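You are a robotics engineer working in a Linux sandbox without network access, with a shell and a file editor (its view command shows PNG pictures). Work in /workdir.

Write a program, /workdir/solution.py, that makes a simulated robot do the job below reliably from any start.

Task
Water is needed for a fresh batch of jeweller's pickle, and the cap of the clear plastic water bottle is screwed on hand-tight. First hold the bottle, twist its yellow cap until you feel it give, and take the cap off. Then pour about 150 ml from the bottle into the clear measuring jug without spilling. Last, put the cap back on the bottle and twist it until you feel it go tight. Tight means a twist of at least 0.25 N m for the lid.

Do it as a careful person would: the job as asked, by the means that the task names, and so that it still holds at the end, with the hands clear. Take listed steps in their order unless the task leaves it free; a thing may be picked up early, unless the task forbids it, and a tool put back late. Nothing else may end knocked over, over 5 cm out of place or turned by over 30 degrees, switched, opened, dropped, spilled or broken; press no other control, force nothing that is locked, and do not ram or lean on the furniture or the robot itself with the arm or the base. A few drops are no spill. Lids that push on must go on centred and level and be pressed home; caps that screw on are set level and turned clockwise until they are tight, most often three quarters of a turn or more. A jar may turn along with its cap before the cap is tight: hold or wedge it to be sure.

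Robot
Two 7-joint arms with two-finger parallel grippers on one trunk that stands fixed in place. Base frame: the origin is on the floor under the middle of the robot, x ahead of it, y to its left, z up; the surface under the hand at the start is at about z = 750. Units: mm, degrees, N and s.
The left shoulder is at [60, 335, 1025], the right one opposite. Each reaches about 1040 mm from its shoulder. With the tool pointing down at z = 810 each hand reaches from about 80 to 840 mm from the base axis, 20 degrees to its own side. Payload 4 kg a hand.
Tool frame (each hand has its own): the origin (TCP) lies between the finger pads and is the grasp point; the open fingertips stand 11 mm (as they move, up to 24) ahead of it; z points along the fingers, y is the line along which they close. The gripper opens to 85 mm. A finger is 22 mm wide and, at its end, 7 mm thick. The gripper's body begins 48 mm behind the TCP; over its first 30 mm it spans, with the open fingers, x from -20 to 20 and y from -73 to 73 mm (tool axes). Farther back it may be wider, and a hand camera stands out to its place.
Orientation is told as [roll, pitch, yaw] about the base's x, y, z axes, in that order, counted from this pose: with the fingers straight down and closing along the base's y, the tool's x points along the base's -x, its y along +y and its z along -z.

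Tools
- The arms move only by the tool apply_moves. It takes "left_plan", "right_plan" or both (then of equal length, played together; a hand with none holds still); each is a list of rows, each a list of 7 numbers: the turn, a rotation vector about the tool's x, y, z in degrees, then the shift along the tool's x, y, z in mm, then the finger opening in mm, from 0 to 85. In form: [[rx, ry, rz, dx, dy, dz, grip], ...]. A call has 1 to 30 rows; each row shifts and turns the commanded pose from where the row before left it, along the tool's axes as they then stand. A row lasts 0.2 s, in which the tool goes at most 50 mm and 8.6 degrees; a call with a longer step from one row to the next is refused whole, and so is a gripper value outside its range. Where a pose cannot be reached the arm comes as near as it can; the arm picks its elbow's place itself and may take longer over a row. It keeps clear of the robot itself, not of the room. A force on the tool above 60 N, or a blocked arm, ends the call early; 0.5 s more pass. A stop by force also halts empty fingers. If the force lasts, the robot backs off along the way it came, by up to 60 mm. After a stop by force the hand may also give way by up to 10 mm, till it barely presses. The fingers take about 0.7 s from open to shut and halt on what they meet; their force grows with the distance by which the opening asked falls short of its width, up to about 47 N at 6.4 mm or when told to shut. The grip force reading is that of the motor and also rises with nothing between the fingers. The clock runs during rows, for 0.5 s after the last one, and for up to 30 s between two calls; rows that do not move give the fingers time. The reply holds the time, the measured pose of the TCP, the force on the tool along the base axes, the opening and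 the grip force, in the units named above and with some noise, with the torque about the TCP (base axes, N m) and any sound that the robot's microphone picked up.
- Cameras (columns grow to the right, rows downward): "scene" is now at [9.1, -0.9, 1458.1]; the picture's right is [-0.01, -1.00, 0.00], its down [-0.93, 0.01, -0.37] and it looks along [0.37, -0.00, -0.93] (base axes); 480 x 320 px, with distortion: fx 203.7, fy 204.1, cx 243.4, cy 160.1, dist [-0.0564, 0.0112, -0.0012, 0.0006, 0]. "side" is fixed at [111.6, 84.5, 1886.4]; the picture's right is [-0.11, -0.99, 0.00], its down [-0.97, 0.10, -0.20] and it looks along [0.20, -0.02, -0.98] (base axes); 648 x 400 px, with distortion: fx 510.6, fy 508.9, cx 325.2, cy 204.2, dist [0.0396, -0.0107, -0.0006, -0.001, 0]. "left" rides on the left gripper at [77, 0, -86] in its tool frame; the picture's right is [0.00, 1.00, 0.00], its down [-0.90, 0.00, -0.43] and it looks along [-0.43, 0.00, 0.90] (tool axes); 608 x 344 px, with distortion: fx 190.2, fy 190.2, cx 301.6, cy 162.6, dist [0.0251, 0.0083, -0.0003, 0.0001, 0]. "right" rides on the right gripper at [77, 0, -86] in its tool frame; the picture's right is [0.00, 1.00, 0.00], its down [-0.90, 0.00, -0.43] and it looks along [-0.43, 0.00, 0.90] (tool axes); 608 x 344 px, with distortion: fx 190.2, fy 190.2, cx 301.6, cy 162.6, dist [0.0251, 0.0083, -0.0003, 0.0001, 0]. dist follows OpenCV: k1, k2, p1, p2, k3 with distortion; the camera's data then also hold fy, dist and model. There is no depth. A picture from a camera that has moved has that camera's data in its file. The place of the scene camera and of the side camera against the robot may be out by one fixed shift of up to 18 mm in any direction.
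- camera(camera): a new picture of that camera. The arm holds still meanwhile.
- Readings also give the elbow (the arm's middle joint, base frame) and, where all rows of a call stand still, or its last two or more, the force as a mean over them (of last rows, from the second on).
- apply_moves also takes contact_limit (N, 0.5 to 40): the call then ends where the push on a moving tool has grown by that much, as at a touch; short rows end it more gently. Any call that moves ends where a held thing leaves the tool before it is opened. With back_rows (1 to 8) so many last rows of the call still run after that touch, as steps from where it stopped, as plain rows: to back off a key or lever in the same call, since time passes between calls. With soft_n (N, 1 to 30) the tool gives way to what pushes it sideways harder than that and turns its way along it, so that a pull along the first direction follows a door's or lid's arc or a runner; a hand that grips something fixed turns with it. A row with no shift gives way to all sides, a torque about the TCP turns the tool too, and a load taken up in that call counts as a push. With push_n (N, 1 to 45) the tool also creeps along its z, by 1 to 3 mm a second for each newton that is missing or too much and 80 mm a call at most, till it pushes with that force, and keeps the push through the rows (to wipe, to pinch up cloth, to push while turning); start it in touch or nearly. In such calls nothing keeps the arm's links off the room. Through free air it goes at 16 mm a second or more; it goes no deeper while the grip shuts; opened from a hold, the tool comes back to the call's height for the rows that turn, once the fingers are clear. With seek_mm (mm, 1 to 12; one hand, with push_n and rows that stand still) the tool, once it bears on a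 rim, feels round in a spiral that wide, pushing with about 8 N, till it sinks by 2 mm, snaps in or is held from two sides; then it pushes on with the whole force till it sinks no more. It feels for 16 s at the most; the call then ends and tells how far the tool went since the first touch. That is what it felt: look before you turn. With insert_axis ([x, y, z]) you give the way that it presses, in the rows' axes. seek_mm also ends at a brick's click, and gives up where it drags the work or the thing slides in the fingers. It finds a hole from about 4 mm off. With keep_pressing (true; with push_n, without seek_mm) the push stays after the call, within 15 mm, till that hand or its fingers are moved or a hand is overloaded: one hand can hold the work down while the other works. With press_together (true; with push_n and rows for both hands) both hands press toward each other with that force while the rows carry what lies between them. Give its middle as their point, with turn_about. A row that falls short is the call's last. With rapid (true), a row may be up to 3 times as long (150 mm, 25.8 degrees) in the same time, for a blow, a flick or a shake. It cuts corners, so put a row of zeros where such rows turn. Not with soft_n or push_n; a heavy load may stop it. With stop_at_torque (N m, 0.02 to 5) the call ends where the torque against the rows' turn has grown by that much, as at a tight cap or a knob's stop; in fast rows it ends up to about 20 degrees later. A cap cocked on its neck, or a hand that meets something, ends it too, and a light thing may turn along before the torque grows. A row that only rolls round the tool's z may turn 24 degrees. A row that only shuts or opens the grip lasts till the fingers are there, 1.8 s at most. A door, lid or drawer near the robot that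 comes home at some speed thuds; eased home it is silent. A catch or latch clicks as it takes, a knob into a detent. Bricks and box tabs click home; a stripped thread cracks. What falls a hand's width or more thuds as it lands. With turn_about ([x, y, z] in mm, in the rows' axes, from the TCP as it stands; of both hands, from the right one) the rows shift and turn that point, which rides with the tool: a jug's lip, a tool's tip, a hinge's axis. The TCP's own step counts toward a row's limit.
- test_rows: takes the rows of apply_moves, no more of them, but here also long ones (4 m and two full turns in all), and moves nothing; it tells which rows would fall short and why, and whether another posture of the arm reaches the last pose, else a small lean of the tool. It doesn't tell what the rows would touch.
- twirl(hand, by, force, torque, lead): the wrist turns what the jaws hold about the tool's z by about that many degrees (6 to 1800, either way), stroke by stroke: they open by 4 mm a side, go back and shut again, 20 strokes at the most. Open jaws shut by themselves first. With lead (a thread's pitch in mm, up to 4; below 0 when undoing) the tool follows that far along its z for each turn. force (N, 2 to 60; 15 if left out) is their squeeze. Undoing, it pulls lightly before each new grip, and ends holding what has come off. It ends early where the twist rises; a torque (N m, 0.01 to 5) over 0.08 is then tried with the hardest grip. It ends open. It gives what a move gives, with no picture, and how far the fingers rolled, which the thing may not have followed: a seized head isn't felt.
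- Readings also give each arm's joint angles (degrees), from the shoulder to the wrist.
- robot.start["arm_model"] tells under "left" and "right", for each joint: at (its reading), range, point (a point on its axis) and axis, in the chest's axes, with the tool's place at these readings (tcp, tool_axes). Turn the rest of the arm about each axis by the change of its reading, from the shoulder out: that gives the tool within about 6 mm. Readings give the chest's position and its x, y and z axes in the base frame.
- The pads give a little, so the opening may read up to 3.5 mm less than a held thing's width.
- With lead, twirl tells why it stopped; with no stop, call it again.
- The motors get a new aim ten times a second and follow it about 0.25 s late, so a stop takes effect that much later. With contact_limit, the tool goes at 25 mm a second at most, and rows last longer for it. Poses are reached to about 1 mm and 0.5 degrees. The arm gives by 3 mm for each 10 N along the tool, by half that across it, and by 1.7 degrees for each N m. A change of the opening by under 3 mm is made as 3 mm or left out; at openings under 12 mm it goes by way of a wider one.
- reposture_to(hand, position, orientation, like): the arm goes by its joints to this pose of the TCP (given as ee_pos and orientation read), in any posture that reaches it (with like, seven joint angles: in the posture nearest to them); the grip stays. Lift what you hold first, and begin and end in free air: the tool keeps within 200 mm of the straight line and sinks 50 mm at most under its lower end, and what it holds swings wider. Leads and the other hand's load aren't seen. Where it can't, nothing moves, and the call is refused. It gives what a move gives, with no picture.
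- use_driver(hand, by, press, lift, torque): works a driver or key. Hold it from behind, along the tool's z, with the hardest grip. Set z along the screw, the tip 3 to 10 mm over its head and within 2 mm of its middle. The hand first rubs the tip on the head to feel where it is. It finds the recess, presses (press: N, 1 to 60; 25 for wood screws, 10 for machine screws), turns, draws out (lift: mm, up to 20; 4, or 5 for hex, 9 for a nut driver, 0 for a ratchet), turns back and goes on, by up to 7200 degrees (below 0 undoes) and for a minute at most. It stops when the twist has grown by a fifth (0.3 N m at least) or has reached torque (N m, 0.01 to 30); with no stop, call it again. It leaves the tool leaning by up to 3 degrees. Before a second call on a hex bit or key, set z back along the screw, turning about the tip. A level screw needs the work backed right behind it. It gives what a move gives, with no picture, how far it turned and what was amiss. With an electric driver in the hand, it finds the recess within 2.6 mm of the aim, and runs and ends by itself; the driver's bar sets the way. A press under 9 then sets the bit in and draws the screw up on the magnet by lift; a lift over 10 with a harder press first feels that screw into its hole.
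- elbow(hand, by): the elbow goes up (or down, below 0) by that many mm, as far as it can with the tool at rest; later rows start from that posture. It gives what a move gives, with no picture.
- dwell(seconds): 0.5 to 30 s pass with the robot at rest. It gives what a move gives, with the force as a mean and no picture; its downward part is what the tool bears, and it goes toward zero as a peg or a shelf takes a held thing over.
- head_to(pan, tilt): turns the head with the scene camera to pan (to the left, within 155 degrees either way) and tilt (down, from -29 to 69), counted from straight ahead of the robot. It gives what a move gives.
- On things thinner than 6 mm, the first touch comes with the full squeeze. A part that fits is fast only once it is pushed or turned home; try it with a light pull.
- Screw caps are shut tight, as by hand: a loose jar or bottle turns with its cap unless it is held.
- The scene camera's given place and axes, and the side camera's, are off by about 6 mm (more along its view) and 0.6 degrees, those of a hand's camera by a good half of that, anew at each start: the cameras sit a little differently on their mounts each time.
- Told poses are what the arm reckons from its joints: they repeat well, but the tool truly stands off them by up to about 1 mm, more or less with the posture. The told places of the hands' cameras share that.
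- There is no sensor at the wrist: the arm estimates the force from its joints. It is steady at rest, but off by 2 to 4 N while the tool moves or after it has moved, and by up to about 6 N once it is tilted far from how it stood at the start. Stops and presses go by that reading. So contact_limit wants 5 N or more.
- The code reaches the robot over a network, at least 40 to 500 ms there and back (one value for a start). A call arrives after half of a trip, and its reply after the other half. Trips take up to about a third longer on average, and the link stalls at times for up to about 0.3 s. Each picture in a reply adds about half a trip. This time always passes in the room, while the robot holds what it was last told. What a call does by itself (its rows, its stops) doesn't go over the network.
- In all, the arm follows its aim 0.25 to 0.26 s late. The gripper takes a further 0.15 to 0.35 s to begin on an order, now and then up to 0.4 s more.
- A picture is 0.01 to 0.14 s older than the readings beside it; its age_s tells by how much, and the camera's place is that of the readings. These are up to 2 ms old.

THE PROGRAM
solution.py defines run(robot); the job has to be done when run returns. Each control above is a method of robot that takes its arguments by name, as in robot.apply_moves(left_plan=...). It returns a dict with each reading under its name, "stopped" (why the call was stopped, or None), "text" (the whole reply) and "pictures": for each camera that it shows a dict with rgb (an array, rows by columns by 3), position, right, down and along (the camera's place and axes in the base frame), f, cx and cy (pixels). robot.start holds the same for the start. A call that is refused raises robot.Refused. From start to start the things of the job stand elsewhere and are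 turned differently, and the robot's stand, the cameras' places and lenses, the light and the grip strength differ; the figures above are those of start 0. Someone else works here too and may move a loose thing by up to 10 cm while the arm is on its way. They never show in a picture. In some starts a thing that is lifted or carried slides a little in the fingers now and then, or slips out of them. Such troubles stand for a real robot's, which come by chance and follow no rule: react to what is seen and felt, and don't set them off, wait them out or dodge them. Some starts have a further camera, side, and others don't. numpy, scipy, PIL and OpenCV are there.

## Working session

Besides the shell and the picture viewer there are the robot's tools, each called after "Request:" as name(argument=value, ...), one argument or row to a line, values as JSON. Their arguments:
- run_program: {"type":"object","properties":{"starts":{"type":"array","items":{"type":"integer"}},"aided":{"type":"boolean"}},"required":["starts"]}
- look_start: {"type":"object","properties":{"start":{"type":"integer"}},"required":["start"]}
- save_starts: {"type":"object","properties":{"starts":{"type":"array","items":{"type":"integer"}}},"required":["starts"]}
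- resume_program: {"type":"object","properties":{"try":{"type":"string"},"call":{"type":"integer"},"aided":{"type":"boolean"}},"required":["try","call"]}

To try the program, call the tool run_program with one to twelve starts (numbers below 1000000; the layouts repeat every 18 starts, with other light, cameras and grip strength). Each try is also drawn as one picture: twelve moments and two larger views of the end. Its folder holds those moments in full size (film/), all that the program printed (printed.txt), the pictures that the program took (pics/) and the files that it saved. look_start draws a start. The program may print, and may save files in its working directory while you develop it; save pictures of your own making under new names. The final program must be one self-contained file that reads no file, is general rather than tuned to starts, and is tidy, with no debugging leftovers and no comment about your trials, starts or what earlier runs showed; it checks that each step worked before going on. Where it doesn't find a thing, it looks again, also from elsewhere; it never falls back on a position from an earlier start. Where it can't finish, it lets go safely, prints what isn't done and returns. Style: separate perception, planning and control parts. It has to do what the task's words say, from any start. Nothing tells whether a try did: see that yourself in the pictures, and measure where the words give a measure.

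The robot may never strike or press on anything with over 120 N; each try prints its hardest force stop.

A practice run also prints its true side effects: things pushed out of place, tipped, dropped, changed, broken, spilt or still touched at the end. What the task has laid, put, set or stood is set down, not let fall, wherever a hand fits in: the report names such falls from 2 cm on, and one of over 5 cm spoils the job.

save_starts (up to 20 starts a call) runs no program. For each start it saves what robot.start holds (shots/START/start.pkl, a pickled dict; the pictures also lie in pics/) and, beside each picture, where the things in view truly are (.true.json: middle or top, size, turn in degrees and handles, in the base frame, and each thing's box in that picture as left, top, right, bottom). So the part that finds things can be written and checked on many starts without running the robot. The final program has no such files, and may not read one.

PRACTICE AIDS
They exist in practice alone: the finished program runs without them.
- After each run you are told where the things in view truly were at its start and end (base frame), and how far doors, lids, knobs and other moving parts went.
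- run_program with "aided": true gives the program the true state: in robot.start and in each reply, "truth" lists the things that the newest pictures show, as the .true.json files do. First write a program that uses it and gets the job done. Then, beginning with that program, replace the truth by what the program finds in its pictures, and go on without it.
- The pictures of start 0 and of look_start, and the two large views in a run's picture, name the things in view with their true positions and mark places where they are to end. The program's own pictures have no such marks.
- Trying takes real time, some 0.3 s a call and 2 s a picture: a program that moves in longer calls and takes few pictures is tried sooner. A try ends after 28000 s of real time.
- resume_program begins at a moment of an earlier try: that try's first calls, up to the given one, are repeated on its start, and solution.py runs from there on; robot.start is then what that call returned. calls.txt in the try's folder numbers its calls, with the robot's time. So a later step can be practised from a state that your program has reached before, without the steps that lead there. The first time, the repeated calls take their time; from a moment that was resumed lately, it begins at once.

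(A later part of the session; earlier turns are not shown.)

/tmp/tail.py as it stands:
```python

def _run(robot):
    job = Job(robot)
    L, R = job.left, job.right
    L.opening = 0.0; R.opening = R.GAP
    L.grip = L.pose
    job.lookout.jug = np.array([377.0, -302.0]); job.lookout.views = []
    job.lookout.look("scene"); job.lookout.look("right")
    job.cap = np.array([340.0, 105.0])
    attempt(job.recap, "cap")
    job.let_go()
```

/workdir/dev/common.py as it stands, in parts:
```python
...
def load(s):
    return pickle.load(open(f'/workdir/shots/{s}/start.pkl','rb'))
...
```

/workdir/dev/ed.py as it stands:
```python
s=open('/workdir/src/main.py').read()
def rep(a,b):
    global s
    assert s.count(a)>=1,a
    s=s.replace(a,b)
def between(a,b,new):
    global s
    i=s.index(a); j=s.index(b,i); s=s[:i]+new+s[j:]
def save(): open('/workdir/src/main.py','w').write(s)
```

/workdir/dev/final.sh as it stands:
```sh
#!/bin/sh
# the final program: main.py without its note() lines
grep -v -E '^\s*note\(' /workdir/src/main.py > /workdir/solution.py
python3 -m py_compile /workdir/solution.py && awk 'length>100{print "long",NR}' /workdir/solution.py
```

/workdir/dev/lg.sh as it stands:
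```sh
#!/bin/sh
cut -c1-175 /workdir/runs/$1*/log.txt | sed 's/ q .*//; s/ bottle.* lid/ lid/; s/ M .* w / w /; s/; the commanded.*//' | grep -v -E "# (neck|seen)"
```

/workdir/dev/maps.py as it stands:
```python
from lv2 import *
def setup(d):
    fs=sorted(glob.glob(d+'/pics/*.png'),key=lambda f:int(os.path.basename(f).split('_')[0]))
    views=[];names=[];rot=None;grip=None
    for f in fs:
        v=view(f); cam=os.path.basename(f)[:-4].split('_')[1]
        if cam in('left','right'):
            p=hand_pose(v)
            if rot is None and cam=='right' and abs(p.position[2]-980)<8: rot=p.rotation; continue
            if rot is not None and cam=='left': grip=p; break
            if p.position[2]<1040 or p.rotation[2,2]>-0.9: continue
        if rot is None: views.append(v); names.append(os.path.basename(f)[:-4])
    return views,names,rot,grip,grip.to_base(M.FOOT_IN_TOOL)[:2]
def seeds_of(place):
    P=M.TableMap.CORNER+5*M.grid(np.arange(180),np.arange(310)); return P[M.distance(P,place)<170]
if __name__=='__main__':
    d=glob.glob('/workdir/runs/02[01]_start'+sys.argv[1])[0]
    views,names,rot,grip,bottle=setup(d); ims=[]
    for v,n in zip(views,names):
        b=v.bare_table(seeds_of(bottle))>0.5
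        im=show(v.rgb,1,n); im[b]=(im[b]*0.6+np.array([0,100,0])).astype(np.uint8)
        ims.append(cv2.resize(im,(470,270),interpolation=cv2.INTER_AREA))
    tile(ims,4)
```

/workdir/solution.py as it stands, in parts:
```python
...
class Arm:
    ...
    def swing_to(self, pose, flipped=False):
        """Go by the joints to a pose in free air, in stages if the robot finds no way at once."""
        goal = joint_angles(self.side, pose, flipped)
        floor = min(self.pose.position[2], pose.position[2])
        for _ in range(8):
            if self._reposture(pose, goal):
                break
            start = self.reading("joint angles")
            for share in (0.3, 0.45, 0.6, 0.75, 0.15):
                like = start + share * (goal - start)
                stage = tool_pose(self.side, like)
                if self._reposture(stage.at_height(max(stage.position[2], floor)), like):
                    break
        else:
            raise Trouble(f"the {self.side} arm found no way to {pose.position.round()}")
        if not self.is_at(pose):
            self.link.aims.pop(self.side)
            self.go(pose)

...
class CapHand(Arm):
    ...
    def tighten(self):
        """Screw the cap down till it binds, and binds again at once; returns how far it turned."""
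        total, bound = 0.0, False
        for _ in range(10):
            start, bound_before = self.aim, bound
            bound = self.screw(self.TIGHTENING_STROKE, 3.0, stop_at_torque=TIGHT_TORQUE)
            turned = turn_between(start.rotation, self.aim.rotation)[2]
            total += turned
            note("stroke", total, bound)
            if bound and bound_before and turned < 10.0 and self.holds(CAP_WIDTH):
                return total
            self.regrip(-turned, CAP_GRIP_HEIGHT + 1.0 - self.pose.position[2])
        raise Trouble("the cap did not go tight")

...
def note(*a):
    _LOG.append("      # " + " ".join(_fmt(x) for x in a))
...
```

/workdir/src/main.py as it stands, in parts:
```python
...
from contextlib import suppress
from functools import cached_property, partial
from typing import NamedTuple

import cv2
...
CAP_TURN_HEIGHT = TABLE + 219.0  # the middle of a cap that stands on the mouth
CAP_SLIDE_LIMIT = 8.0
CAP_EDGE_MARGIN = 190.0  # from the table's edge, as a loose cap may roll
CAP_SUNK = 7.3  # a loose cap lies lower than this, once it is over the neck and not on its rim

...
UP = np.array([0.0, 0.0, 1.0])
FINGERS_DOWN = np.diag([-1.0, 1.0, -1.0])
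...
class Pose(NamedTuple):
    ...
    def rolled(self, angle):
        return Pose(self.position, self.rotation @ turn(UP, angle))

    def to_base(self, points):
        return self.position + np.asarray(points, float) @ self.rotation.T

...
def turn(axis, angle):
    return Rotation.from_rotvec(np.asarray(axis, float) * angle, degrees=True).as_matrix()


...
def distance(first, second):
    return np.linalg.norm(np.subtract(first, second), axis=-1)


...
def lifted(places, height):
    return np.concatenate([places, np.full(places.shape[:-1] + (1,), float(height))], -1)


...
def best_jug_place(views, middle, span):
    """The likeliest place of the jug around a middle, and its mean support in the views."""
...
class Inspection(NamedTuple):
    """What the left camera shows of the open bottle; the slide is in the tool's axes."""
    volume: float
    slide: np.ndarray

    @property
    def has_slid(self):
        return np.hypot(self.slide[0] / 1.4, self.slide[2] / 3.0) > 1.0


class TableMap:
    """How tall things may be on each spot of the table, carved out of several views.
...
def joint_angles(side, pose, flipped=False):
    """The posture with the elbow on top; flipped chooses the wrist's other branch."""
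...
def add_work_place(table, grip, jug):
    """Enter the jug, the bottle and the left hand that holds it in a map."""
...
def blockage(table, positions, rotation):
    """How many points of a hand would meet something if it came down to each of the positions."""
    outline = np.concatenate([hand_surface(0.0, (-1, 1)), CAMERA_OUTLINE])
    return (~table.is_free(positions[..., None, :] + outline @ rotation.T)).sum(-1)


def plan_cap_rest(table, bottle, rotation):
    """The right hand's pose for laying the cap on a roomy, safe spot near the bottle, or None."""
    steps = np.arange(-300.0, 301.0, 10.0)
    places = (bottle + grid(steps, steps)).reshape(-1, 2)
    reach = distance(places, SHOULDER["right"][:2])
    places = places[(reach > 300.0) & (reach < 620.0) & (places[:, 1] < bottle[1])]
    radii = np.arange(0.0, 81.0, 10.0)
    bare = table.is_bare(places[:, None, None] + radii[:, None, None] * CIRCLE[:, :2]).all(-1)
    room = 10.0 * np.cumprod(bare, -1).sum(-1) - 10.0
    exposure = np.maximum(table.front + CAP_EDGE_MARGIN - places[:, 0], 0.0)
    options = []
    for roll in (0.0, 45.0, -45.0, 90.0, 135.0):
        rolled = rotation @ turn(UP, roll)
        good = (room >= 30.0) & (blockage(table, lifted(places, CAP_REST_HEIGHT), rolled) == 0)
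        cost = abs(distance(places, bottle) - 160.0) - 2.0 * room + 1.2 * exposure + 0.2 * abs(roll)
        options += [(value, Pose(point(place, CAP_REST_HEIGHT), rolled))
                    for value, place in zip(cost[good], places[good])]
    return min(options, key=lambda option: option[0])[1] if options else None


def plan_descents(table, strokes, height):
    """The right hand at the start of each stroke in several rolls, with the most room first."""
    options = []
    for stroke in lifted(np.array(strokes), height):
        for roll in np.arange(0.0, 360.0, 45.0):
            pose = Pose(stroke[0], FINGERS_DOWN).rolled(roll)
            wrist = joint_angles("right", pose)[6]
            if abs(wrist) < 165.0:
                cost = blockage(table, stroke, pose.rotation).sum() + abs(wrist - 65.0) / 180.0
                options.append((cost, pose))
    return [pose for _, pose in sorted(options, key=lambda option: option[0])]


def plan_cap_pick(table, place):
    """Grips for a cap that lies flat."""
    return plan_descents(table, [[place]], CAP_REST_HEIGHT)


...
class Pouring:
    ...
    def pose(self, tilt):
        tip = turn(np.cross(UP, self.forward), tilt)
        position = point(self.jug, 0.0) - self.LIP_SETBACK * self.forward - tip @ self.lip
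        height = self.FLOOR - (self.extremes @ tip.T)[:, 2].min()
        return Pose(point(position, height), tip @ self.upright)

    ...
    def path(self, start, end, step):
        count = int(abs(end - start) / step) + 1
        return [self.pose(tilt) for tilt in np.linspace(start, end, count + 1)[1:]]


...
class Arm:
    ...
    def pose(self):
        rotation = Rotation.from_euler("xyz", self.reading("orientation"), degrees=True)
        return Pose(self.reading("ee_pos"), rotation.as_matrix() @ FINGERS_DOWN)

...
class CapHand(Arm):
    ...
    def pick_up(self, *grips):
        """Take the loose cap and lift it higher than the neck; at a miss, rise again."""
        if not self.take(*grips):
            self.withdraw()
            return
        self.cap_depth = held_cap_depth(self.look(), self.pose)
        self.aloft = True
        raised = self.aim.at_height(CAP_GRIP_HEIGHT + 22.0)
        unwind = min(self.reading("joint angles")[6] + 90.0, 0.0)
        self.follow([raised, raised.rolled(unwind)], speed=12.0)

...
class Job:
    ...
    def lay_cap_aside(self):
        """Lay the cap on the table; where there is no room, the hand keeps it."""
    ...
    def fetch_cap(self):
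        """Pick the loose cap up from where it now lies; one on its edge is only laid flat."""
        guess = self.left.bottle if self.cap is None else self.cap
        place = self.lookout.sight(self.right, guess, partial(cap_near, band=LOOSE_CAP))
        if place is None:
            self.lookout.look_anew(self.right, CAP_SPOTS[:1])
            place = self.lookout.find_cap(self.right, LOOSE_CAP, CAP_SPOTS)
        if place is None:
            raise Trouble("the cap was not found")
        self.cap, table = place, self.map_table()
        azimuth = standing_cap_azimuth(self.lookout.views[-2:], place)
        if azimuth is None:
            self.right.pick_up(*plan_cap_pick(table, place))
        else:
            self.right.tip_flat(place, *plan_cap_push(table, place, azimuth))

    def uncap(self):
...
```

```bash
cd /workdir/src; python3 - <<'E'
import pickle,glob
s=pickle.load(open(sorted(glob.glob('../shots/*/start.pkl'))[0],'rb'))
print(s['arm_model']['right']['range'])
E
cat > /tmp/e.py <<'E'
from ed import *
rep('''from functools import cached_property, partial
''','''from functools import cached_property, partial
from itertools import product
''')
rep('''    def to_base(self, points):
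        return self.position + np''','''    def swung(self, angle):
        """Turned about the vertical, clockwise as seen from above."""
        return Pose(self.position, turn(UP, -angle) @ self.rotation)

    def to_base(self, points):
        return self.position + np''')
rep('''CAP_SLIDE_LIMIT = 8.0
''','''CAP_SLIDE_LIMIT = 8.0
CAP_GRIP_LEAN = 25.0  # for a cap that lies close to something tall
''')
rep('''        rolled = rotation @ turn(UP, roll)
''','''        rolled = turn(UP, -roll) @ rotation
''')
between('def plan_descents','def plan_cap_pick','''def plan_descents(table, strokes, height):
    """The right hand at the start of a stroke in several rolls and leans, the roomiest first."""
    options = []
    for stroke, roll, leans in product(strokes, np.arange(0.0, 360.0, 45.0), (False, True)):
        positions = lifted(np.array(stroke), height + 3.0 * leans)
        rotation = FINGERS_DOWN @ turn(UP, roll) @ turn((0, 1, 0), -CAP_GRIP_LEAN * leans)
        nod, wrist = joint_angles("right", Pose(positions[0], rotation))[5:]
        if nod < 115.0 and abs(wrist) < 165.0:
            cost = blockage(table, positions, rotation).sum() + 3.0 * leans + abs(wrist - 65) / 180
            options.append((cost, Pose(positions[0], rotation)))
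    return [pose for _, pose in sorted(options, key=lambda option: option[0])[:8]]


''')
rep("raised.rolled(unwind)]","raised.swung(unwind)]")
rep('''    @property
    def twist(self):''','''    @property
    def leans(self):
        return self.pose.rotation[2, 2] > -np.cos(np.radians(CAP_GRIP_LEAN / 2))

    @property
    def twist(self):''')
rep('''        """Pick the loose cap up from where it now lies; one on its edge is only laid flat."""
''','''        """Pick the loose cap up; one on its edge or in a tight spot is only laid flat or aside."""
''')
rep('''            self.right.pick_up(*plan_cap_pick(table, place))
''','''            self.right.pick_up(*plan_cap_pick(table, place))
            if self.right.leans:
                self.lay_cap_aside()
''')
save()
E
PYTHONPATH=../dev python3 /tmp/e.py; cd ..; cat > /tmp/t.py <<'E'
import sys; sys.path.insert(0,'/workdir/dev')
from maps import *
from scipy.spatial.transform import Rotation as Ro
def desc(t,ps):
    return [(int(round(M.joint_angles('right',p)[6])),int(M.joint_angles('right',p)[5]),'L' if p.rotation[2,2]>-0.99 else 's',int(M.blockage(t,p.position,p.rotation))) for p in ps]
for d in sorted(glob.glob('/workdir/runs/023_*')):
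    try: views,names,rot,grip,bottle=setup(d)
    except Exception as e: print(d,e); continue
    jug,_=M.best_jug_place(views[:7],*M.JUG_AREA)
    t=M.add_work_place(M.TableMap(views,bottle),grip,jug)
    r=M.plan_cap_rest(t,bottle,rot)
    print(d[-4:],'rest',r and round(float(M.distance(r.position[:2],bottle))), r and desc(t,M.plan_cap_pick(t,r.position[:2]))[:4])
    for off in ((-24,-74),(-60,0),(-45,-45),(0,-55)):
        print('     ',off,desc(t,M.plan_cap_pick(t,bottle+off))[:5])
E
cd dev; python3 /tmp/t.py
```

```text
[[-175.0, 175.0], [-126.0, 126.0], [-175.0, 175.0], [2.0, 145.0], [-175.0, 175.0], [-117.0, 117.0], [-175.0, 175.0]]
1046 rest 170 [(61, 25, 's', 0), (16, 25, 's', 0), (151, 25, 's', 0), (-74, 25, 's', 0)]
      (-24, -74) [(3, 25, 'L', 0), (-3, 36, 'L', 1), (-26, 32, 'L', 7), (-140, 17, 's', 11), (5, 24, 'L', 9)]
      (-60, 0) [(-1, 25, 'L', 14), (29, 26, 'L', 17), (-3, 23, 'L', 26), (30, 44, 'L', 30), (118, 22, 's', 33)]
      (-45, -45) [(-5, 33, 'L', 1), (4, 26, 'L', 5), (14, 24, 'L', 15), (-146, 18, 's', 20), (-27, 30, 'L', 19)]
      (0, -55) [(-8, 23, 'L', 3), (-1, 29, 'L', 11), (-32, 34, 'L', 14), (-94, 21, 's', 22), (-139, 21, 's', 23)]
1047 rest 172 [(49, 36, 's', 0), (139, 36, 's', 0), (-86, 36, 's', 0), (94, 36, 's', 1)]
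      (-24, -74) [(4, 21, 'L', 2), (165, 25, 's', 13), (36, 26, 'L', 11), (-13, 20, 'L', 11), (-150, 25, 's', 14)]
      (-60, 0) [(27, 15, 'L', 12), (49, 33, 'L', 19), (-23, 15, 'L', 27), (35, 55, 'L', 29), (111, 32, 's', 34)]
      (-45, -45) [(10, 19, 'L', 1), (-14, 19, 'L', 6), (41, 29, 'L', 15), (160, 27, 's', 19), (-155, 27, 's', 19)]
      (0, -55) [(9, 17, 'L', 9), (-25, 18, 'L', 9), (-44, 35, 'L', 16), (43, 27, 'L', 21), (-149, 29, 's', 24)]
1048 rest 157 [(34, 44, 's', 0), (124, 44, 's', 1), (-11, 44, 's', 1), (-101, 44, 's', 1)]
      (-24, -74) [(44, 15, 'L', 7), (53, 37, 'L', 14), (152, 35, 's', 17), (62, 35, 's', 18), (-163, 35, 's', 17)]
      (-60, 0) [(75, 19, 'L', 11), (60, 46, 'L', 15), (-68, 5, 'L', 25), (101, 43, 's', 29), (37, 72, 'L', 29)]
      (-45, -45) [(57, 16, 'L', 1), (-36, 9, 'L', 10), (56, 41, 'L', 14), (148, 38, 's', 18), (58, 38, 's', 23)]
      (0, -55) [(55, 14, 'L', 15), (-47, 11, 'L', 19), (58, 38, 'L', 22), (-60, 34, 'L', 24), (109, 38, 's', 28)]
1058 rest 142 [(71, 37, 's', 0), (41, 58, 'L', 0), (26, 37, 's', 4), (116, 37, 's', 6)]
      (-24, -74) [(89, 8, 'L', 13), (75, 45, 's', 19), (30, 45, 's', 19), (-150, 45, 's', 18), (-64, 46, 'L', 16)]
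      (-60, 0) [(110, 15, 'L', 15), (75, 45, 'L', 21), (-107, 16, 'L', 26), (50, 75, 'L', 35), (-74, 46, 'L', 36)]
      (-45, -45) [(97, 10, 'L', 4), (-91, 16, 'L', 13), (72, 39, 'L', 16), (117, 48, 's', 21), (162, 48, 's', 21)]
      (0, -55) [(-67, 49, 'L', 15), (112, 9, 'L', 16), (-92, 20, 'L', 16), (-104, 50, 's', 23), (77, 37, 'L', 22)]
/workdir/runs/023_start1059 'NoneType' object has no attribute 'to_base'
1061 rest 160 [(85, 36, 's', 0), (40, 36, 's', 0), (130, 36, 's', 0), (-95, 36, 's', 0)]
      (-24, -74) [(-79, 18, 'L', 0), (80, 6, 'L', 2), (-148, 44, 's', 11), (-62, 46, 'L', 9), (-103, 44, 's', 15)]
      (-60, 0) [(108, 13, 'L', 25), (75, 42, 'L', 28), (-101, 17, 'L', 29), (-72, 46, 'L', 38), (50, 72, 'L', 43)]
      (-45, -45) [(92, 9, 'L', 5), (-85, 16, 'L', 6), (-65, 45, 'L', 20), (71, 37, 'L', 21), (-151, 46, 's', 26)]
      (0, -55) [(-88, 20, 'L', 5), (110, 7, 'L', 15), (-65, 50, 'L', 22), (76, 35, 'L', 23), (123, 48, 's', 27)]
1062 rest 170 [(47, 54, 's', 0), (92, 54, 's', 0), (137, 54, 's', 0), (-133, 54, 's', 0)]
      (-24, -74) [(-81, 19, 'L', 0), (89, 6, 'L', 1), (-63, 47, 'L', 6), (-147, 45, 's', 11), (-102, 45, 's', 14)]
      (-60, 0) [(113, 13, 'L', 18), (76, 42, 'L', 24), (-102, 18, 'L', 27), (51, 73, 'L', 34), (-72, 48, 'L', 36)]
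      (-45, -45) [(99, 9, 'L', 3), (-88, 18, 'L', 5), (73, 37, 'L', 16), (165, 47, 's', 23), (-66, 47, 'L', 20)]
      (0, -55) [(-90, 21, 'L', 1), (119, 7, 'L', 11), (-66, 51, 'L', 13), (-146, 50, 's', 23), (-101, 50, 's', 24)]
1063 rest 162 [(45, 29, 's', 0), (90, 29, 's', 0), (135, 29, 's', 0), (-90, 29, 's', 0)]
      (-24, -74) [(-28, 17, 'L', 0), (13, 16, 'L', 1), (-46, 35, 'L', 5), (-150, 30, 's', 11), (165, 30, 's', 13)]
      (-60, 0) [(46, 13, 'L', 14), (57, 35, 'L', 19), (-44, 12, 'L', 27), (112, 37, 's', 34), (39, 60, 'L', 32)]
      (-45, -45) [(23, 14, 'L', 2), (-31, 15, 'L', 5), (50, 31, 'L', 16), (161, 32, 's', 19), (-154, 32, 's', 20)]
      (0, -55) [(-42, 16, 'L', 1), (21, 12, 'L', 10), (-51, 38, 'L', 12), (-104, 34, 's', 22), (-149, 34, 's', 22)]
1069 rest 161 [(47, 32, 's', 0), (92, 32, 's', 0), (137, 32, 's', 0), (-43, 32, 's', 0)]
      (-24, -74) [(-55, 18, 'L', 0), (23, 9, 'L', 1), (-53, 42, 'L', 6), (-144, 37, 's', 11), (59, 28, 'L', 10)]
      (-60, 0) [(69, 9, 'L', 16), (66, 35, 'L', 22), (-73, 15, 'L', 27), (46, 62, 'L', 34), (-62, 42, 'L', 37)]
      (-45, -45) [(38, 9, 'L', 3), (-59, 16, 'L', 5), (61, 31, 'L', 16), (-56, 41, 'L', 18), (-148, 38, 's', 23)]
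      (0, -55) [(-67, 19, 'L', 1), (39, 6, 'L', 13), (-56, 46, 'L', 16), (-98, 40, 's', 22), (-143, 40, 's', 23)]
1071 rest 160 [(82, 38, 's', 0), (37, 38, 's', 0), (127, 38, 's', 0), (-98, 38, 's', 0)]
      (-24, -74) [(-83, 16, 'L', 0), (87, 9, 'L', 2), (-65, 44, 'L', 4), (-151, 45, 's', 11), (-106, 45, 's', 13)]
      (-60, 0) [(108, 16, 'L', 26), (75, 46, 'L', 29), (-109, 16, 'L', 29), (-75, 45, 'L', 37), (49, 76, 'L', 42)]
      (-45, -45) [(96, 12, 'L', 5), (-92, 15, 'L', 6), (-69, 44, 'L', 20), (71, 40, 'L', 21), (-155, 48, 's', 26)]
      (0, -55) [(-93, 18, 'L', 3), (109, 10, 'L', 15), (-68, 48, 'L', 16), (-150, 49, 's', 23), (-105, 49, 's', 24)]
1073 rest 160 [(51, 34, 's', 0), (96, 34, 's', 0), (141, 34, 's', 0), (-84, 34, 's', 0)]
      (-24, -74) [(-63, 21, 'L', 0), (17, 7, 'L', 1), (-53, 46, 'L', 6), (-140, 38, 's', 11), (-95, 38, 's', 13)]
      (-60, 0) [(75, 7, 'L', 21), (69, 33, 'L', 24), (-77, 17, 'L', 27), (-62, 45, 'L', 36), (49, 61, 'L', 42)]
      (-45, -45) [(36, 6, 'L', 5), (-65, 19, 'L', 6), (65, 29, 'L', 16), (126, 40, 's', 22), (-56, 45, 'L', 20)]
      (0, -55) [(-72, 22, 'L', 1), (37, 3, 'L', 12), (-56, 50, 'L', 13), (-139, 42, 's', 21), (-94, 42, 's', 24)]
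1075 rest 143 [(75, 29, 's', 2), (44, 27, 'L', 0), (37, 49, 'L', 0), (120, 29, 's', 3)]
      (-24, -74) [(56, 23, 'L', 32), (43, 35, 's', 37), (-137, 35, 's', 37), (88, 35, 's', 38), (133, 35, 's', 38)]
      (-60, 0) [(44, 7, 'L', 21), (65, 30, 'L', 25), (47, 57, 'L', 37), (-66, 17, 'L', 41), (124, 40, 's', 46)]
      (-45, -45) [(16, 9, 'L', 23), (58, 26, 'L', 28), (-56, 19, 'L', 30), (38, 36, 's', 35), (-142, 36, 's', 35)]
      (0, -55) [(-65, 22, 'L', 28), (43, 39, 's', 37), (-137, 39, 's', 37), (-2, 39, 's', 40), (-92, 39, 's', 41)]
```

```bash
cd /workdir/src; cat > /tmp/e.py <<'E'
from ed import *
rep('''        nod, wrist = joint_angles("right", Pose(positions[0], rotation))[5:]
        if nod < 115.0 and abs(wrist) < 165.0:
''','''        wrist = joint_angles("right", Pose(positions[0], rotation))[6]
        if abs(wrist) < 165.0:
''')
save()
E
PYTHONPATH=../dev python3 /tmp/e.py; cd ..; cat src/main.py src/devtail.py /tmp/tail.py > solution.py; python3 -m py_compile solution.py
```

```text
(no output)
```

Request:
resume_program(
  try="036_start1061",
  call=90,
  aided=true,
)

```text
start 1061: the program ran to its end; ended at 491 s after 95 calls; force stops 0; side effects: none; picture: runs/039_start1061/film.png
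truly, at the start (base frame, mm): water bottle middle [392.0, 223.0, 856.0], turned -104.0 degrees; measuring jug middle [376.0, -318.0, 822.0], turned -94.0 degrees; lid middle [392.0, 223.0, 960.0], turned -104.0 degrees; butane can middle [404.0, 400.0, 833.0], turned 90.0 degrees; torch igniter button middle [665.0, 275.0, 897.0], slid to -0.0 (shut 0.0, open 5.0); torch gas knob middle [665.0, 300.0, 875.0], turned to 0.0 degrees (shut 0.0, open 120.0); lilac case lid middle [522.0, 104.0, 822.0], turned to -0.0 degrees (shut 0.0, open 105.0); steel heat shield middle [539.0, -45.0, 785.0], turned 90.0 degrees
truly, at the end (base frame, mm): water bottle middle [371.0, 192.0, 856.0], turned -107.0 degrees; measuring jug middle [376.0, -318.0, 822.0], turned -94.0 degrees; lid middle [371.0, 192.0, 960.0], turned -49.0 degrees; bench lamp middle [610.0, -526.0, 985.0], turned 90.0 degrees; brush pot middle [510.0, -430.0, 792.0], turned 90.0 degrees; butane can middle [404.0, 400.0, 833.0], turned 90.0 degrees; lamp button middle [564.0, -566.0, 776.0], slid to -0.0 (shut 0.0, open 3.0); torch igniter button middle [665.0, 275.0, 897.0], slid to -0.0 (shut 0.0, open 5.0); flux brush middle [484.0, -289.0, 753.0], turned 94.0 degrees; lilac case lid middle [522.0, 104.0, 822.0], turned to -0.0 degrees (shut 0.0, open 105.0); torch gas knob middle [665.0, 300.0, 875.0], turned to 0.0 degrees (shut 0.0, open 120.0); flux dish middle [570.0, -300.0, 760.0], turned 90.0 degrees; ring cone middle [424.0, 500.0, 789.0], turned 90.0 degrees; bench lamp plug middle [550.0, -868.0, 900.0], turned -180.0 degrees; lilac case middle [521.0, 104.0, 784.0], turned 90.0 degrees
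truly, parts that move: torch igniter button slides from 0 (shut) to 5 (open) mm: -0 at the start, -0 to -0 on the way, -0 at the end; torch gas knob turns from 0 (shut) to 120 (open) degrees: 0 at the start, 0 to 0 on the way, 0 at the end; lilac case lid turns from 0 (shut) to 105 (open) degrees: -0 at the start, -0 to -0 on the way, -0 at the end; third hand swivel turns from -80 (shut) to 80 (open) degrees: 0 at the start, 0 to 0 on the way, 0 at the end; third hand arm turns from -25 (shut) to 50 (open) degrees: 0 at the start, 0 to 0 on the way, 0 at the end; third hand jaw turns from 0 (shut) to 10 (open) degrees: -0 at the start, -0 to -0 on the way, -0 at the end; lamp button slides from 0 (shut) to 3 (open) mm: -0 at the start, -0 to -0 on the way, -0 at the end
The cap went tight after 273 degrees.
```

```bash
cd /workdir; sh dev/lg.sh 039 | cut -c1-130 | sed -n 12,150p
```

```text
      # sighted right [345.6 107.4] [0.4 -3.3]
      # slim 0.54 78.0
11 R repos  t=228 p 339.7 78 1050.3 o 0.1 -25 89.9 F 2.1 -1.3 0.6 w 39.9
12 R apply16  t=232 p 339 77.6 879 o 0.2 -25 89.9 F 1.4 -0.3 -0.2 w 0
13 R apply17 contact=10 t=236 p 339.6 77.8 798.9 o 0.2 -25.1 89.9 F 2.1 -0.1 -1.1 w 0
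14 R apply16 contact=10 t=240 p 345.7 108.2 798.5 o 0.2 -25.1 89.9 F 0.5 -0.2 -0.3 w 0
15 R apply13  t=243 p 346.2 108.2 1050.2 o 0.1 -24.9 89.9 F -0.4 0.1 -2.9 w 0
16 R apply1  t=245 p 345.7 108.3 1050 o 0.1 -25 89.9 F 0.1 1 -3 w 45.5
17 R repos  t=255 p 370.7 192.1 1049.6 o -0.1 0.4 -55.7 F 0.4 1 -1.7 w 45.5
18 cam right lid 348 119 756 y-135 t0
19 R repos  t=263 p 370.5 192.1 1049.7 o -0.2 -0.1 174.3 F 0.2 1.2 -2 w 45.5
20 cam right lid 348 119 756 y-135 t0
      # sighted right [372.0 191.8] [2.1 -1.7]
21 R repos  t=270 p 345.9 107.4 1050.8 o 0.3 0 -58.2 F 2.1 0.2 -1.6 w 45.5
22 cam right lid 348 119 756 y-135 t0
23 R repos  t=278 p 345.3 107.5 1050 o -0.2 0 172.1 F 1.9 1.1 -1.8 w 45.5
24 cam right lid 348 119 756 y-135 t0
      # sighted right [348.4 119.0] [2.5 -2.7]
      # slim 0.928 78.0
25 R repos  t=282 p 348.3 118.8 1050.7 o 0 -25.2 90 F -0.1 -0.5 -1.4 w 45.5
26 R apply16  t=286 p 348.3 119 879.3 o 0.1 -25.3 90.1 F 0 -0.3 -1.5 w 45.5
27 R apply21 contact=10 t=291 p 348.3 119 775.2 o 0 -25.3 90.1 F 1 1.2 1.7 w 45.5
28 R apply1  t=292 p 348.9 119.2 777 o -0.1 -24.9 90.1 F 1.6 -0.6 4.3 w 31.1
29 R apply1  t=293 p 348.7 119.1 777 o -0.1 -24.9 90.1 F 1.8 -0.8 4.3 w 31.1
30 cam right lid 349 119 757 y-136 t0
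31 R apply22  t=298 p 349 118.6 997.2 o 0 -24.9 103 F 0.2 -0.7 -0.3 w 31.1
      # cap rest [360.7 22.1 773.0]
32 R apply19  t=303 p 360.4 21 878.9 o -0.1 -25 103 F 0.1 -2 -0.4 w 31.1
33 R apply18 contact=10 t=307 p 360.6 21.6 792.3 o 0 -25 103 F 0.4 0.6 -1 w 31.1
34 R apply14 contact=6 t=310 p 360.5 22 777 o -0.1 -25 103 F 1 0.1 -1.7 w 31.1
      >> stopped in row 11 (right hand): the force on the tool changed by as much as was asked
35 R apply1  t=311 p 360.5 22.1 777 o -0.1 -25 103 F 0.9 0.2 -2 w 45.8
36 R apply14  t=314 p 360 21.8 1050.1 o -0.1 -24.8 103 F 2.1 -0.7 -1.9 w 45.8
37 R repos  t=324 p 370.6 191.9 1050.1 o -0.1 0.1 -56 F 2.1 2 -2.3 w 45.8
38 cam right lid 361 22 756 y-123 t0
39 R repos  t=331 p 370.4 191.6 1050.1 o 0 -0.1 174.6 F 0 1.1 -2.1 w 45.8
40 cam right lid 361 22 756 y-123 t0
      # sighted right [372.0 191.8] [2.1 -1.7]
41 R repos  t=338 p 360.6 21.9 1050.4 o 0.2 0.1 -65.3 F 2.2 1.6 -1.7 w 45.8
42 cam right lid 361 22 756 y-123 t0
43 R repos  t=346 p 361 22.2 1049.9 o -0.2 0 164.9 F 0.6 0.9 -0.6 w 45.8
44 cam right lid 361 22 756 y-123 t0
      # sighted right [361.3 21.8] [2.5 -2.9]
      # slim 0.935 81.0
45 R repos  t=355 p 361.2 21.8 1050.2 o 0.1 -0.1 -45 F 1.1 0.4 -0.9 w 45.8
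46 R apply16  t=359 p 361 21.8 880.3 o 0 -0.1 -45 F 1 -0.5 -2.5 w 45.8
47 R apply22 contact=10 t=364 p 361.3 22.2 772.5 o 0 0 -45 F 0.6 0.5 -1.5 w 45.8
48 R apply1  t=365 p 361.2 22.5 774.3 o 0.1 0.1 -45 F -0.2 1.7 -0.1 w 31.1
49 R apply1  t=366 p 361.3 22.3 774.3 o 0 0 -45.1 F -0.5 0.2 2.3 w 31.1
50 cam right lid 362 22 757 y-123 t0
51 R apply20  t=371 p 360.8 22.1 997.2 o 0 0 -45.1 F -0.9 1.2 0.1 w 17.1
      >> stopped in row 20 (right hand): the held thing left the tool
52 R apply1  t=372 p 360.8 22 997.1 o 0 0 -45.1 F -0.5 1.4 -0.1 w 45.5
53 R apply3  t=373 p 361 21.6 1050.6 o 0.1 0 -45.1 F 1.3 -0.7 -2.2 w 45.5
54 R repos  t=376 p 370.3 192.6 1049 o -0.1 0.2 -55.5 F 1.5 1.7 -1.4 w 45.5
55 cam right lid 360 21 756 y-126 t0
56 R repos  t=383 p 371 192.4 1049.7 o -0.1 -0.1 174.5 F 2.3 0.8 -1.3 w 45.5
57 cam right lid 360 21 756 y-126 t0
      # sighted right [372.2 191.7] [2.2 -1.8]
58 R repos  t=391 p 361.8 21.8 1050.3 o 0.1 0 -65.6 F 1.4 0.7 -1.3 w 45.5
59 cam right lid 360 21 756 y-126 t0
60 R repos  t=398 p 361.6 21.6 1049.9 o 0.1 -0.1 164.8 F 0.6 -0.2 -1.7 w 45.5
61 cam right lid 360 21 756 y-126 t0
      # sighted right [360.4 21.1] [2.6 -2.9]
      # slim 0.939 75.0
62 R repos  t=408 p 360.9 21.1 1049.9 o 0.2 -0.1 -44.9 F 1.6 0.6 -0.2 w 45.5
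63 R apply16  t=411 p 359.8 21.2 880.1 o 0.1 0 -44.9 F 0.4 -0.4 -0.2 w 45.5
64 R apply22 contact=10 t=416 p 360.6 21.2 772.9 o 0.1 0 -44.9 F 2 0.7 -0.5 w 45.5
65 R apply1  t=418 p 360.3 21.3 774.2 o 0 0 -44.9 F 0.7 0.2 2.3 w 31.1
66 R apply1  t=419 p 360.4 21.4 774.2 o 0 0 -44.9 F 0.8 0.4 2.3 w 31.1
67 cam right lid 360 22 757 y-126 t0
68 R apply20  t=424 p 360.3 20.9 997.3 o 0 -0.1 -44.9 F 0.3 -0.2 -1.7 w 31.1
69 R apply15  t=428 p 372.2 192.1 996.6 o -0.1 -0.1 -55.8 F 0.8 0 0.1 w 31.1
70 cam right lid 372 193 979 y-137 t0
      # hollow 1.12
71 R apply2 contact=6 t=429 p 372.1 192 989.1 o -0.1 -0.1 -55.7 F 2.4 1.2 1.2 w 31.1
72 R apply16 contact=6 t=431 p 372.2 192.2 987.2 o -0.2 -0.1 -55.7 F 1.9 1.3 0.6 w 31.1
      >> stopped in row 9 (right hand): the force on the tool changed by as much as was asked
73 R apply4 push_n=5 t=432 p 372.3 192.4 987.1 o 0 -0.1 -55.8 F 1.4 0.8 5.6 w 31.1
      # set on -1 2.8
74 R apply4 push_n=8 seek_mm=5 t=438 p 372 189.6 980.9 o -0.1 0.1 -56.1 F 1.2 0.4 -0.3 w 31.1
      >> stopped in row 4 (right hand): it sank and bears again, or is held from two sides
      # sought -3.4 [-0.2 -2.1 -17.1]
75 R apply30 stop_at=0.6 t=444 p 371.3 190 979.8 o -0.7 0.4 -145.9 F -1.2 1.3 -4 w 31.1
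      # stroke 90.0 False
76 R apply1  t=446 p 371 189.6 979.9 o -1 0.6 -146.1 F 0.8 0.6 -0.7 w 45.8
77 R apply6  t=448 p 372.3 190.4 977.5 o 0.1 0.1 -55.8 F 0.5 0.6 -1.2 w 45.8
78 R apply1  t=450 p 372.2 190.3 977.4 o 0 0.1 -55.8 F 0.4 0.3 -0.8 w 31.5
79 R apply1  t=451 p 372.2 190.4 977.4 o 0 0.2 -55.8 F 0.3 0.4 -0.7 w 31.5
80 R apply30 stop_at=0.6 t=458 p 372.1 190.1 976.6 o -0.4 0.1 -145.9 F 0.5 1.6 -3.7 w 31.5
      # stroke 180.0 False
81 R apply1  t=460 p 371.9 189.9 977.7 o -0.4 0.1 -145.9 F 0.3 1.1 -1.5 w 45.8
82 R apply6  t=462 p 372.4 189.4 977.8 o 0.1 0.1 -56 F 2.1 0.9 -1.6 w 45.8
83 R apply1  t=463 p 371.9 190.1 978.8 o 0.1 0.2 -56.1 F 1.9 1.5 0.3 w 31.1
84 R apply1  t=464 p 371.9 190.3 978.8 o 0.1 0.2 -56.1 F 2.1 1.7 0.4 w 31.1
85 R apply30 stop_at=0.6 t=472 p 372 190.4 977.8 o -0.3 0 -142.3 F -0.5 -0.1 -0.5 w 31.1
      >> stopped in row 30 (right hand): the torque grew by the amount asked
      # stroke 266.2 True
86 R apply1  t=473 p 371.9 190.5 977.8 o -0.3 0 -141.8 F 0.2 0.1 -0.7 w 45.8
87 R apply6  t=475 p 371.8 190.3 977.4 o 0.1 0.2 -55.4 F 0.6 0.2 0.1 w 45.8
88 R apply1  t=476 p 372 190.5 977.7 o 0.2 0.2 -55.4 F 1.4 0.1 0.2 w 31.5
89 R apply1  t=477 p 372 190.6 977.8 o 0.2 0.2 -55.4 F 1.3 0.2 0.2 w 31.5
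90 R apply30 stop_at=0.6 t=479 p 371.6 190.6 977.6 o 0.2 0.1 -63 F 0.2 0.6 -1 w 31.5
      >> stopped in row 4 (right hand): the torque grew by the amount asked
      # stroke 273.1 True
91 R apply1  t=480 p 371.6 190.5 977.7 o 0.2 0.1 -63 F 0.2 0.3 -1.3 w 46.5
92 R apply4  t=482 p 372.1 189.7 1049.9 o 0.1 0.1 -63.1 F 2.5 1.4 0.7 w 46.5
93 R repos  t=486 p 376.8 -492 1079.7 o 0 -0.1 179.9 F 1.9 1.7 -1.7 w 46.5
94 L apply1  t=487 p 370.6 192 864.2 o 0.1 75 103.6 F -2.3 -0.2 3.2 w 85
95 L apply18  t=491 p 341.8 298.5 1130.2 o 0.1 74.8 105.1 F -1.2 -0.6 1.1 w 85
```

View /workdir/runs/039_start1061/film.png

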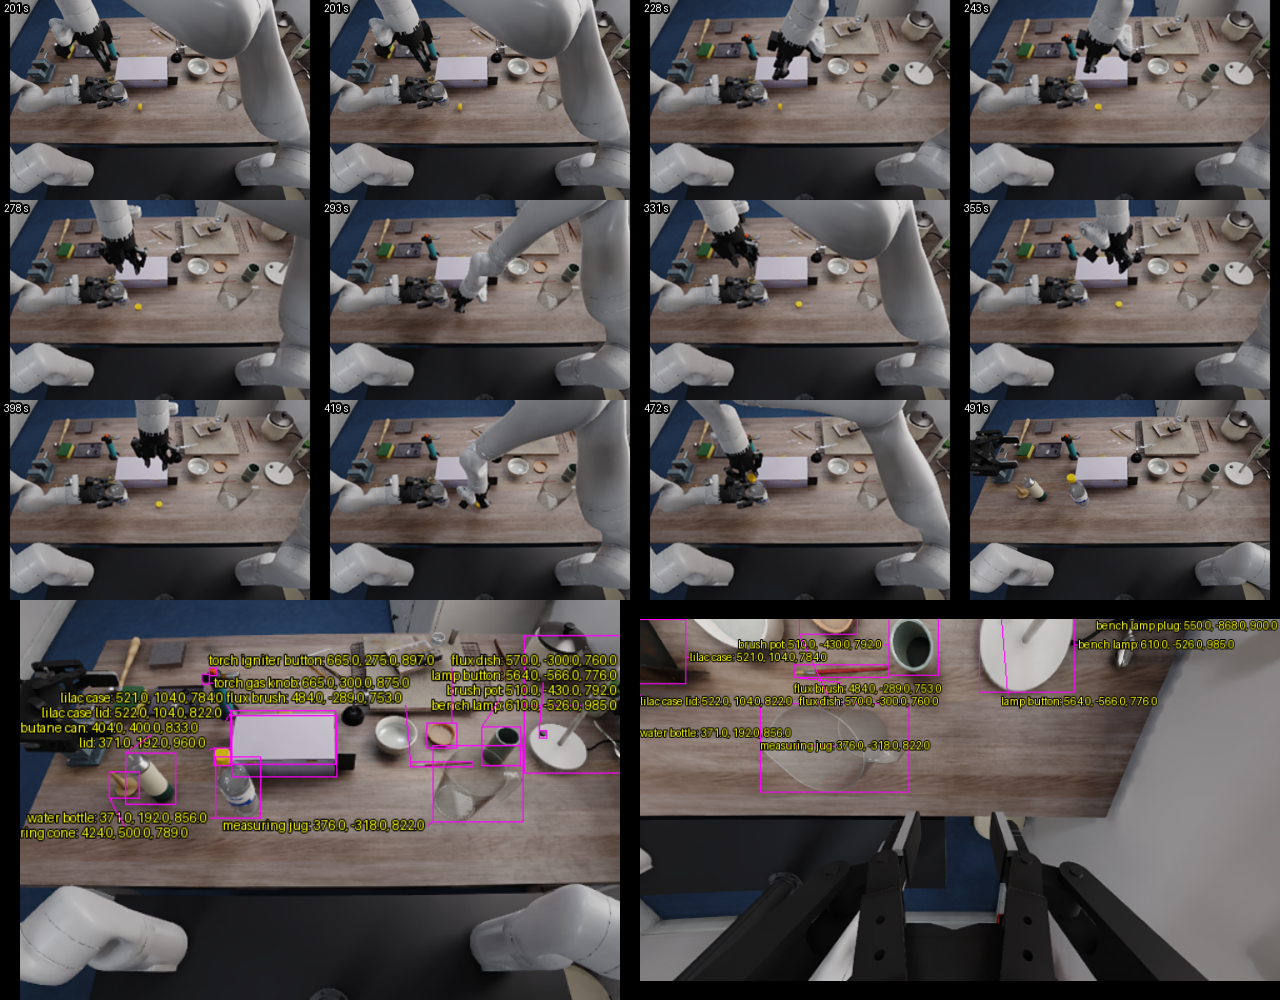

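```bash
cd /workdir/src; cat > /tmp/e.py <<'E'
from ed import *
rep('''        for _ in range(8):
            neck =''','''        for _ in range(10):
            neck =''')
save()
E
PYTHONPATH=../dev python3 /tmp/e.py; cd ..; sh dev/final.sh; cp solution.py dev/final_040.py; timeout 560 python3 dev/mock.py 2>&1 | tail -40 | cut -c1-220
```

```text
Poured about 146 ml.
Traceback (most recent call last):
  File "/workdir/dev/mock.py", line 97, in <module>
    for ev in evs: go(ev)
                   ~~^^^^
  File "/workdir/dev/mock.py", line 92, in go
    M.run(R)
    ~~~~~^^^
  File "/workdir/src/main.py", line 1583, in run
    if attempt(job.recap, "screwing the cap on"):
       ~~~~~~~^^^^^^^^^^^^^^^^^^^^^^^^^^^^^^^^^^
  File "/workdir/src/main.py", line 1571, in attempt
    step()
    ~~~~^^
  File "/workdir/src/main.py", line 1533, in recap
    self.fetch_cap()
    ~~~~~~~~~~~~~~^^
  File "/workdir/src/main.py", line 1470, in fetch_cap
    self.right.pick_up(*plan_cap_pick(table, place))
                        ~~~~~~~~~~~~~^^^^^^^^^^^^^^
  File "/workdir/src/main.py", line 704, in plan_cap_pick
    return plan_descents(table, [[place]], CAP_REST_HEIGHT)
  File "/workdir/src/main.py", line 697, in plan_descents
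    cost = blockage(table, positions, rotation).sum() + 3.0 * leans + abs(wrist - 65) / 180
           ^^^^^^^^^^^^^^^^^^^^^^^^^^^^^^^^^^^^^^^^
AttributeError: 'int' object has no attribute 'sum'
```

```bash
cd /workdir; grep -n "blockage" dev/mock.py | cut -c1-300; sed -i 's/M.blockage *= *lambda \([^:]*\): *0/M.blockage=lambda \1: np.int64(0)/' dev/mock.py;  timeout 560 python3 dev/mock.py 2>&1 | tail -50 | cut -c1-200
```

```text
87:    M.held_cap_is_hollow=lambda *a:not R.capup; M.TableMap=lambda *a:None; M.add_work_place=lambda *a:None; M.blockage=lambda *a:0
{'jug_moved': 1} calls 155 jug 146 spilt 0 cap on 279 foot [300. 150. 750.] hands [(1130, 85), (1080, 46)] unfired []
Poured about 146 ml.
The cap went tight after 279 degrees.
{'jug_moved': 2} calls 155 jug 146 spilt 0 cap on 279 foot [300. 150. 750.] hands [(1130, 85), (1080, 46)] unfired []
Poured about 146 ml.
The cap went tight after 279 degrees.
{'bottle_slide': 1} calls 154 jug 146 spilt 0 cap on 279 foot [300. 150. 750.] hands [(1130, 85), (1080, 46)] unfired []
Poured about 146 ml.
The cap went tight after 279 degrees.
{'bottle_slide': 5} calls 154 jug 146 spilt 0 cap on 279 foot [300. 150. 750.] hands [(1130, 85), (1080, 46)] unfired []
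Poured about 146 ml.
The cap went tight after 279 degrees.
{'cap_slide': 1, 'rim': 1} calls 136 jug 146 spilt 0 cap on 279 foot [300. 150. 750.] hands [(1130, 85), (1080, 46)] unfired []
Poured about 150 ml.
The cap went tight after 279 degrees.
{'blind': 9} calls 147 jug 141 spilt 0 cap on 279 foot [300. 150. 750.] hands [(1130, 85), (1080, 46)] unfired ['blind']
Poured about 146 ml.
The cap went tight after 279 degrees.
{'cocked': 1} calls 188 jug 146 spilt 0 cap on 279 foot [300. 150. 750.] hands [(1130, 85), (1080, 46)] unfired []
Poured about 146 ml.
The cap went tight after 279 degrees.
{'cap_drop': 1} calls 132 jug 146 spilt 0 cap on 279 foot [300. 150. 750.] hands [(1130, 85), (1080, 46)] unfired []
Poured about 146 ml.
The cap went tight after 279 degrees.
{'cap_drop_late': 1} calls 150 jug 146 spilt 0 cap on 279 foot [300. 150. 750.] hands [(1130, 85), (1080, 46)] unfired []
Poured about 146 ml.
The cap went tight after 279 degrees.
{'cap_slide_far': 2} calls 153 jug 146 spilt 0 cap on 279 foot [300. 150. 750.] hands [(1130, 85), (1080, 46)] unfired []
Poured about 146 ml.
The cap went tight after 279 degrees.
{'no_rest': 1} calls 116 jug 146 spilt 0 cap on 279 foot [300. 150. 750.] hands [(1130, 85), (1080, 46)] unfired ['no_rest']
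Poured about 146 ml.
Not done: screwing the cap on (the cap did not go on straight)
{'cap_drop': 1, 'cap_upside_down': 1} calls 405 jug 146 spilt 0 cap table 0 foot [300. 150. 750.] hands [(1130, 85), (1080, 46)] unfired []
Poured about 146 ml.
The cap went tight after 279 degrees.
{'bottle_out': 1} calls 144 jug 146 spilt 0 cap on 279 foot [300. 144. 750.] hands [(1130, 85), (1080, 46)] unfired []
Poured about 146 ml.
The cap went tight after 279 degrees.
{'bottle_out': 2} calls 157 jug 146 spilt 0 cap on 279 foot [300. 138. 750.] hands [(1130, 85), (1080, 46)] unfired []
Poured about 146 ml.
The cap went tight after 279 degrees.
{'bottle_out_late': 1} calls 145 jug 146 spilt 0 cap on 279 foot [300. 144. 750.] hands [(1130, 85), (1080, 46)] unfired []
Not done: pouring the water (the left hand did not get to [ 441. -210.  990.])
Not done: screwing the cap on (the bottle has slipped out of the fingers)
{'bottle_lost': 1} calls 66 jug 0 spilt 0 cap table -120 foot [ 374. -210.  750.] hands [(1130, 85), (1080, 46)] unfired []
Not done: taking the cap off, pouring and capping (the jug was not found)
{'no_jug': 1} calls 30 jug 0 spilt 0 cap on 270 foot [300. 150. 750.] hands [(1141, 85), (1080, 46)] unfired ['no_jug']
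Not done: taking the cap off, pouring and capping (the bottle was not found)
{'no_bottle': 1} calls 20 jug 0 spilt 0 cap on 270 foot [300. 150. 750.] hands [(1130, 85), (1080, 46)] unfired ['no_bottle']
```

```bash
cd /workdir; cmp solution.py dev/final_040.py && grep -c "note(" solution.py
```

```text
0
```

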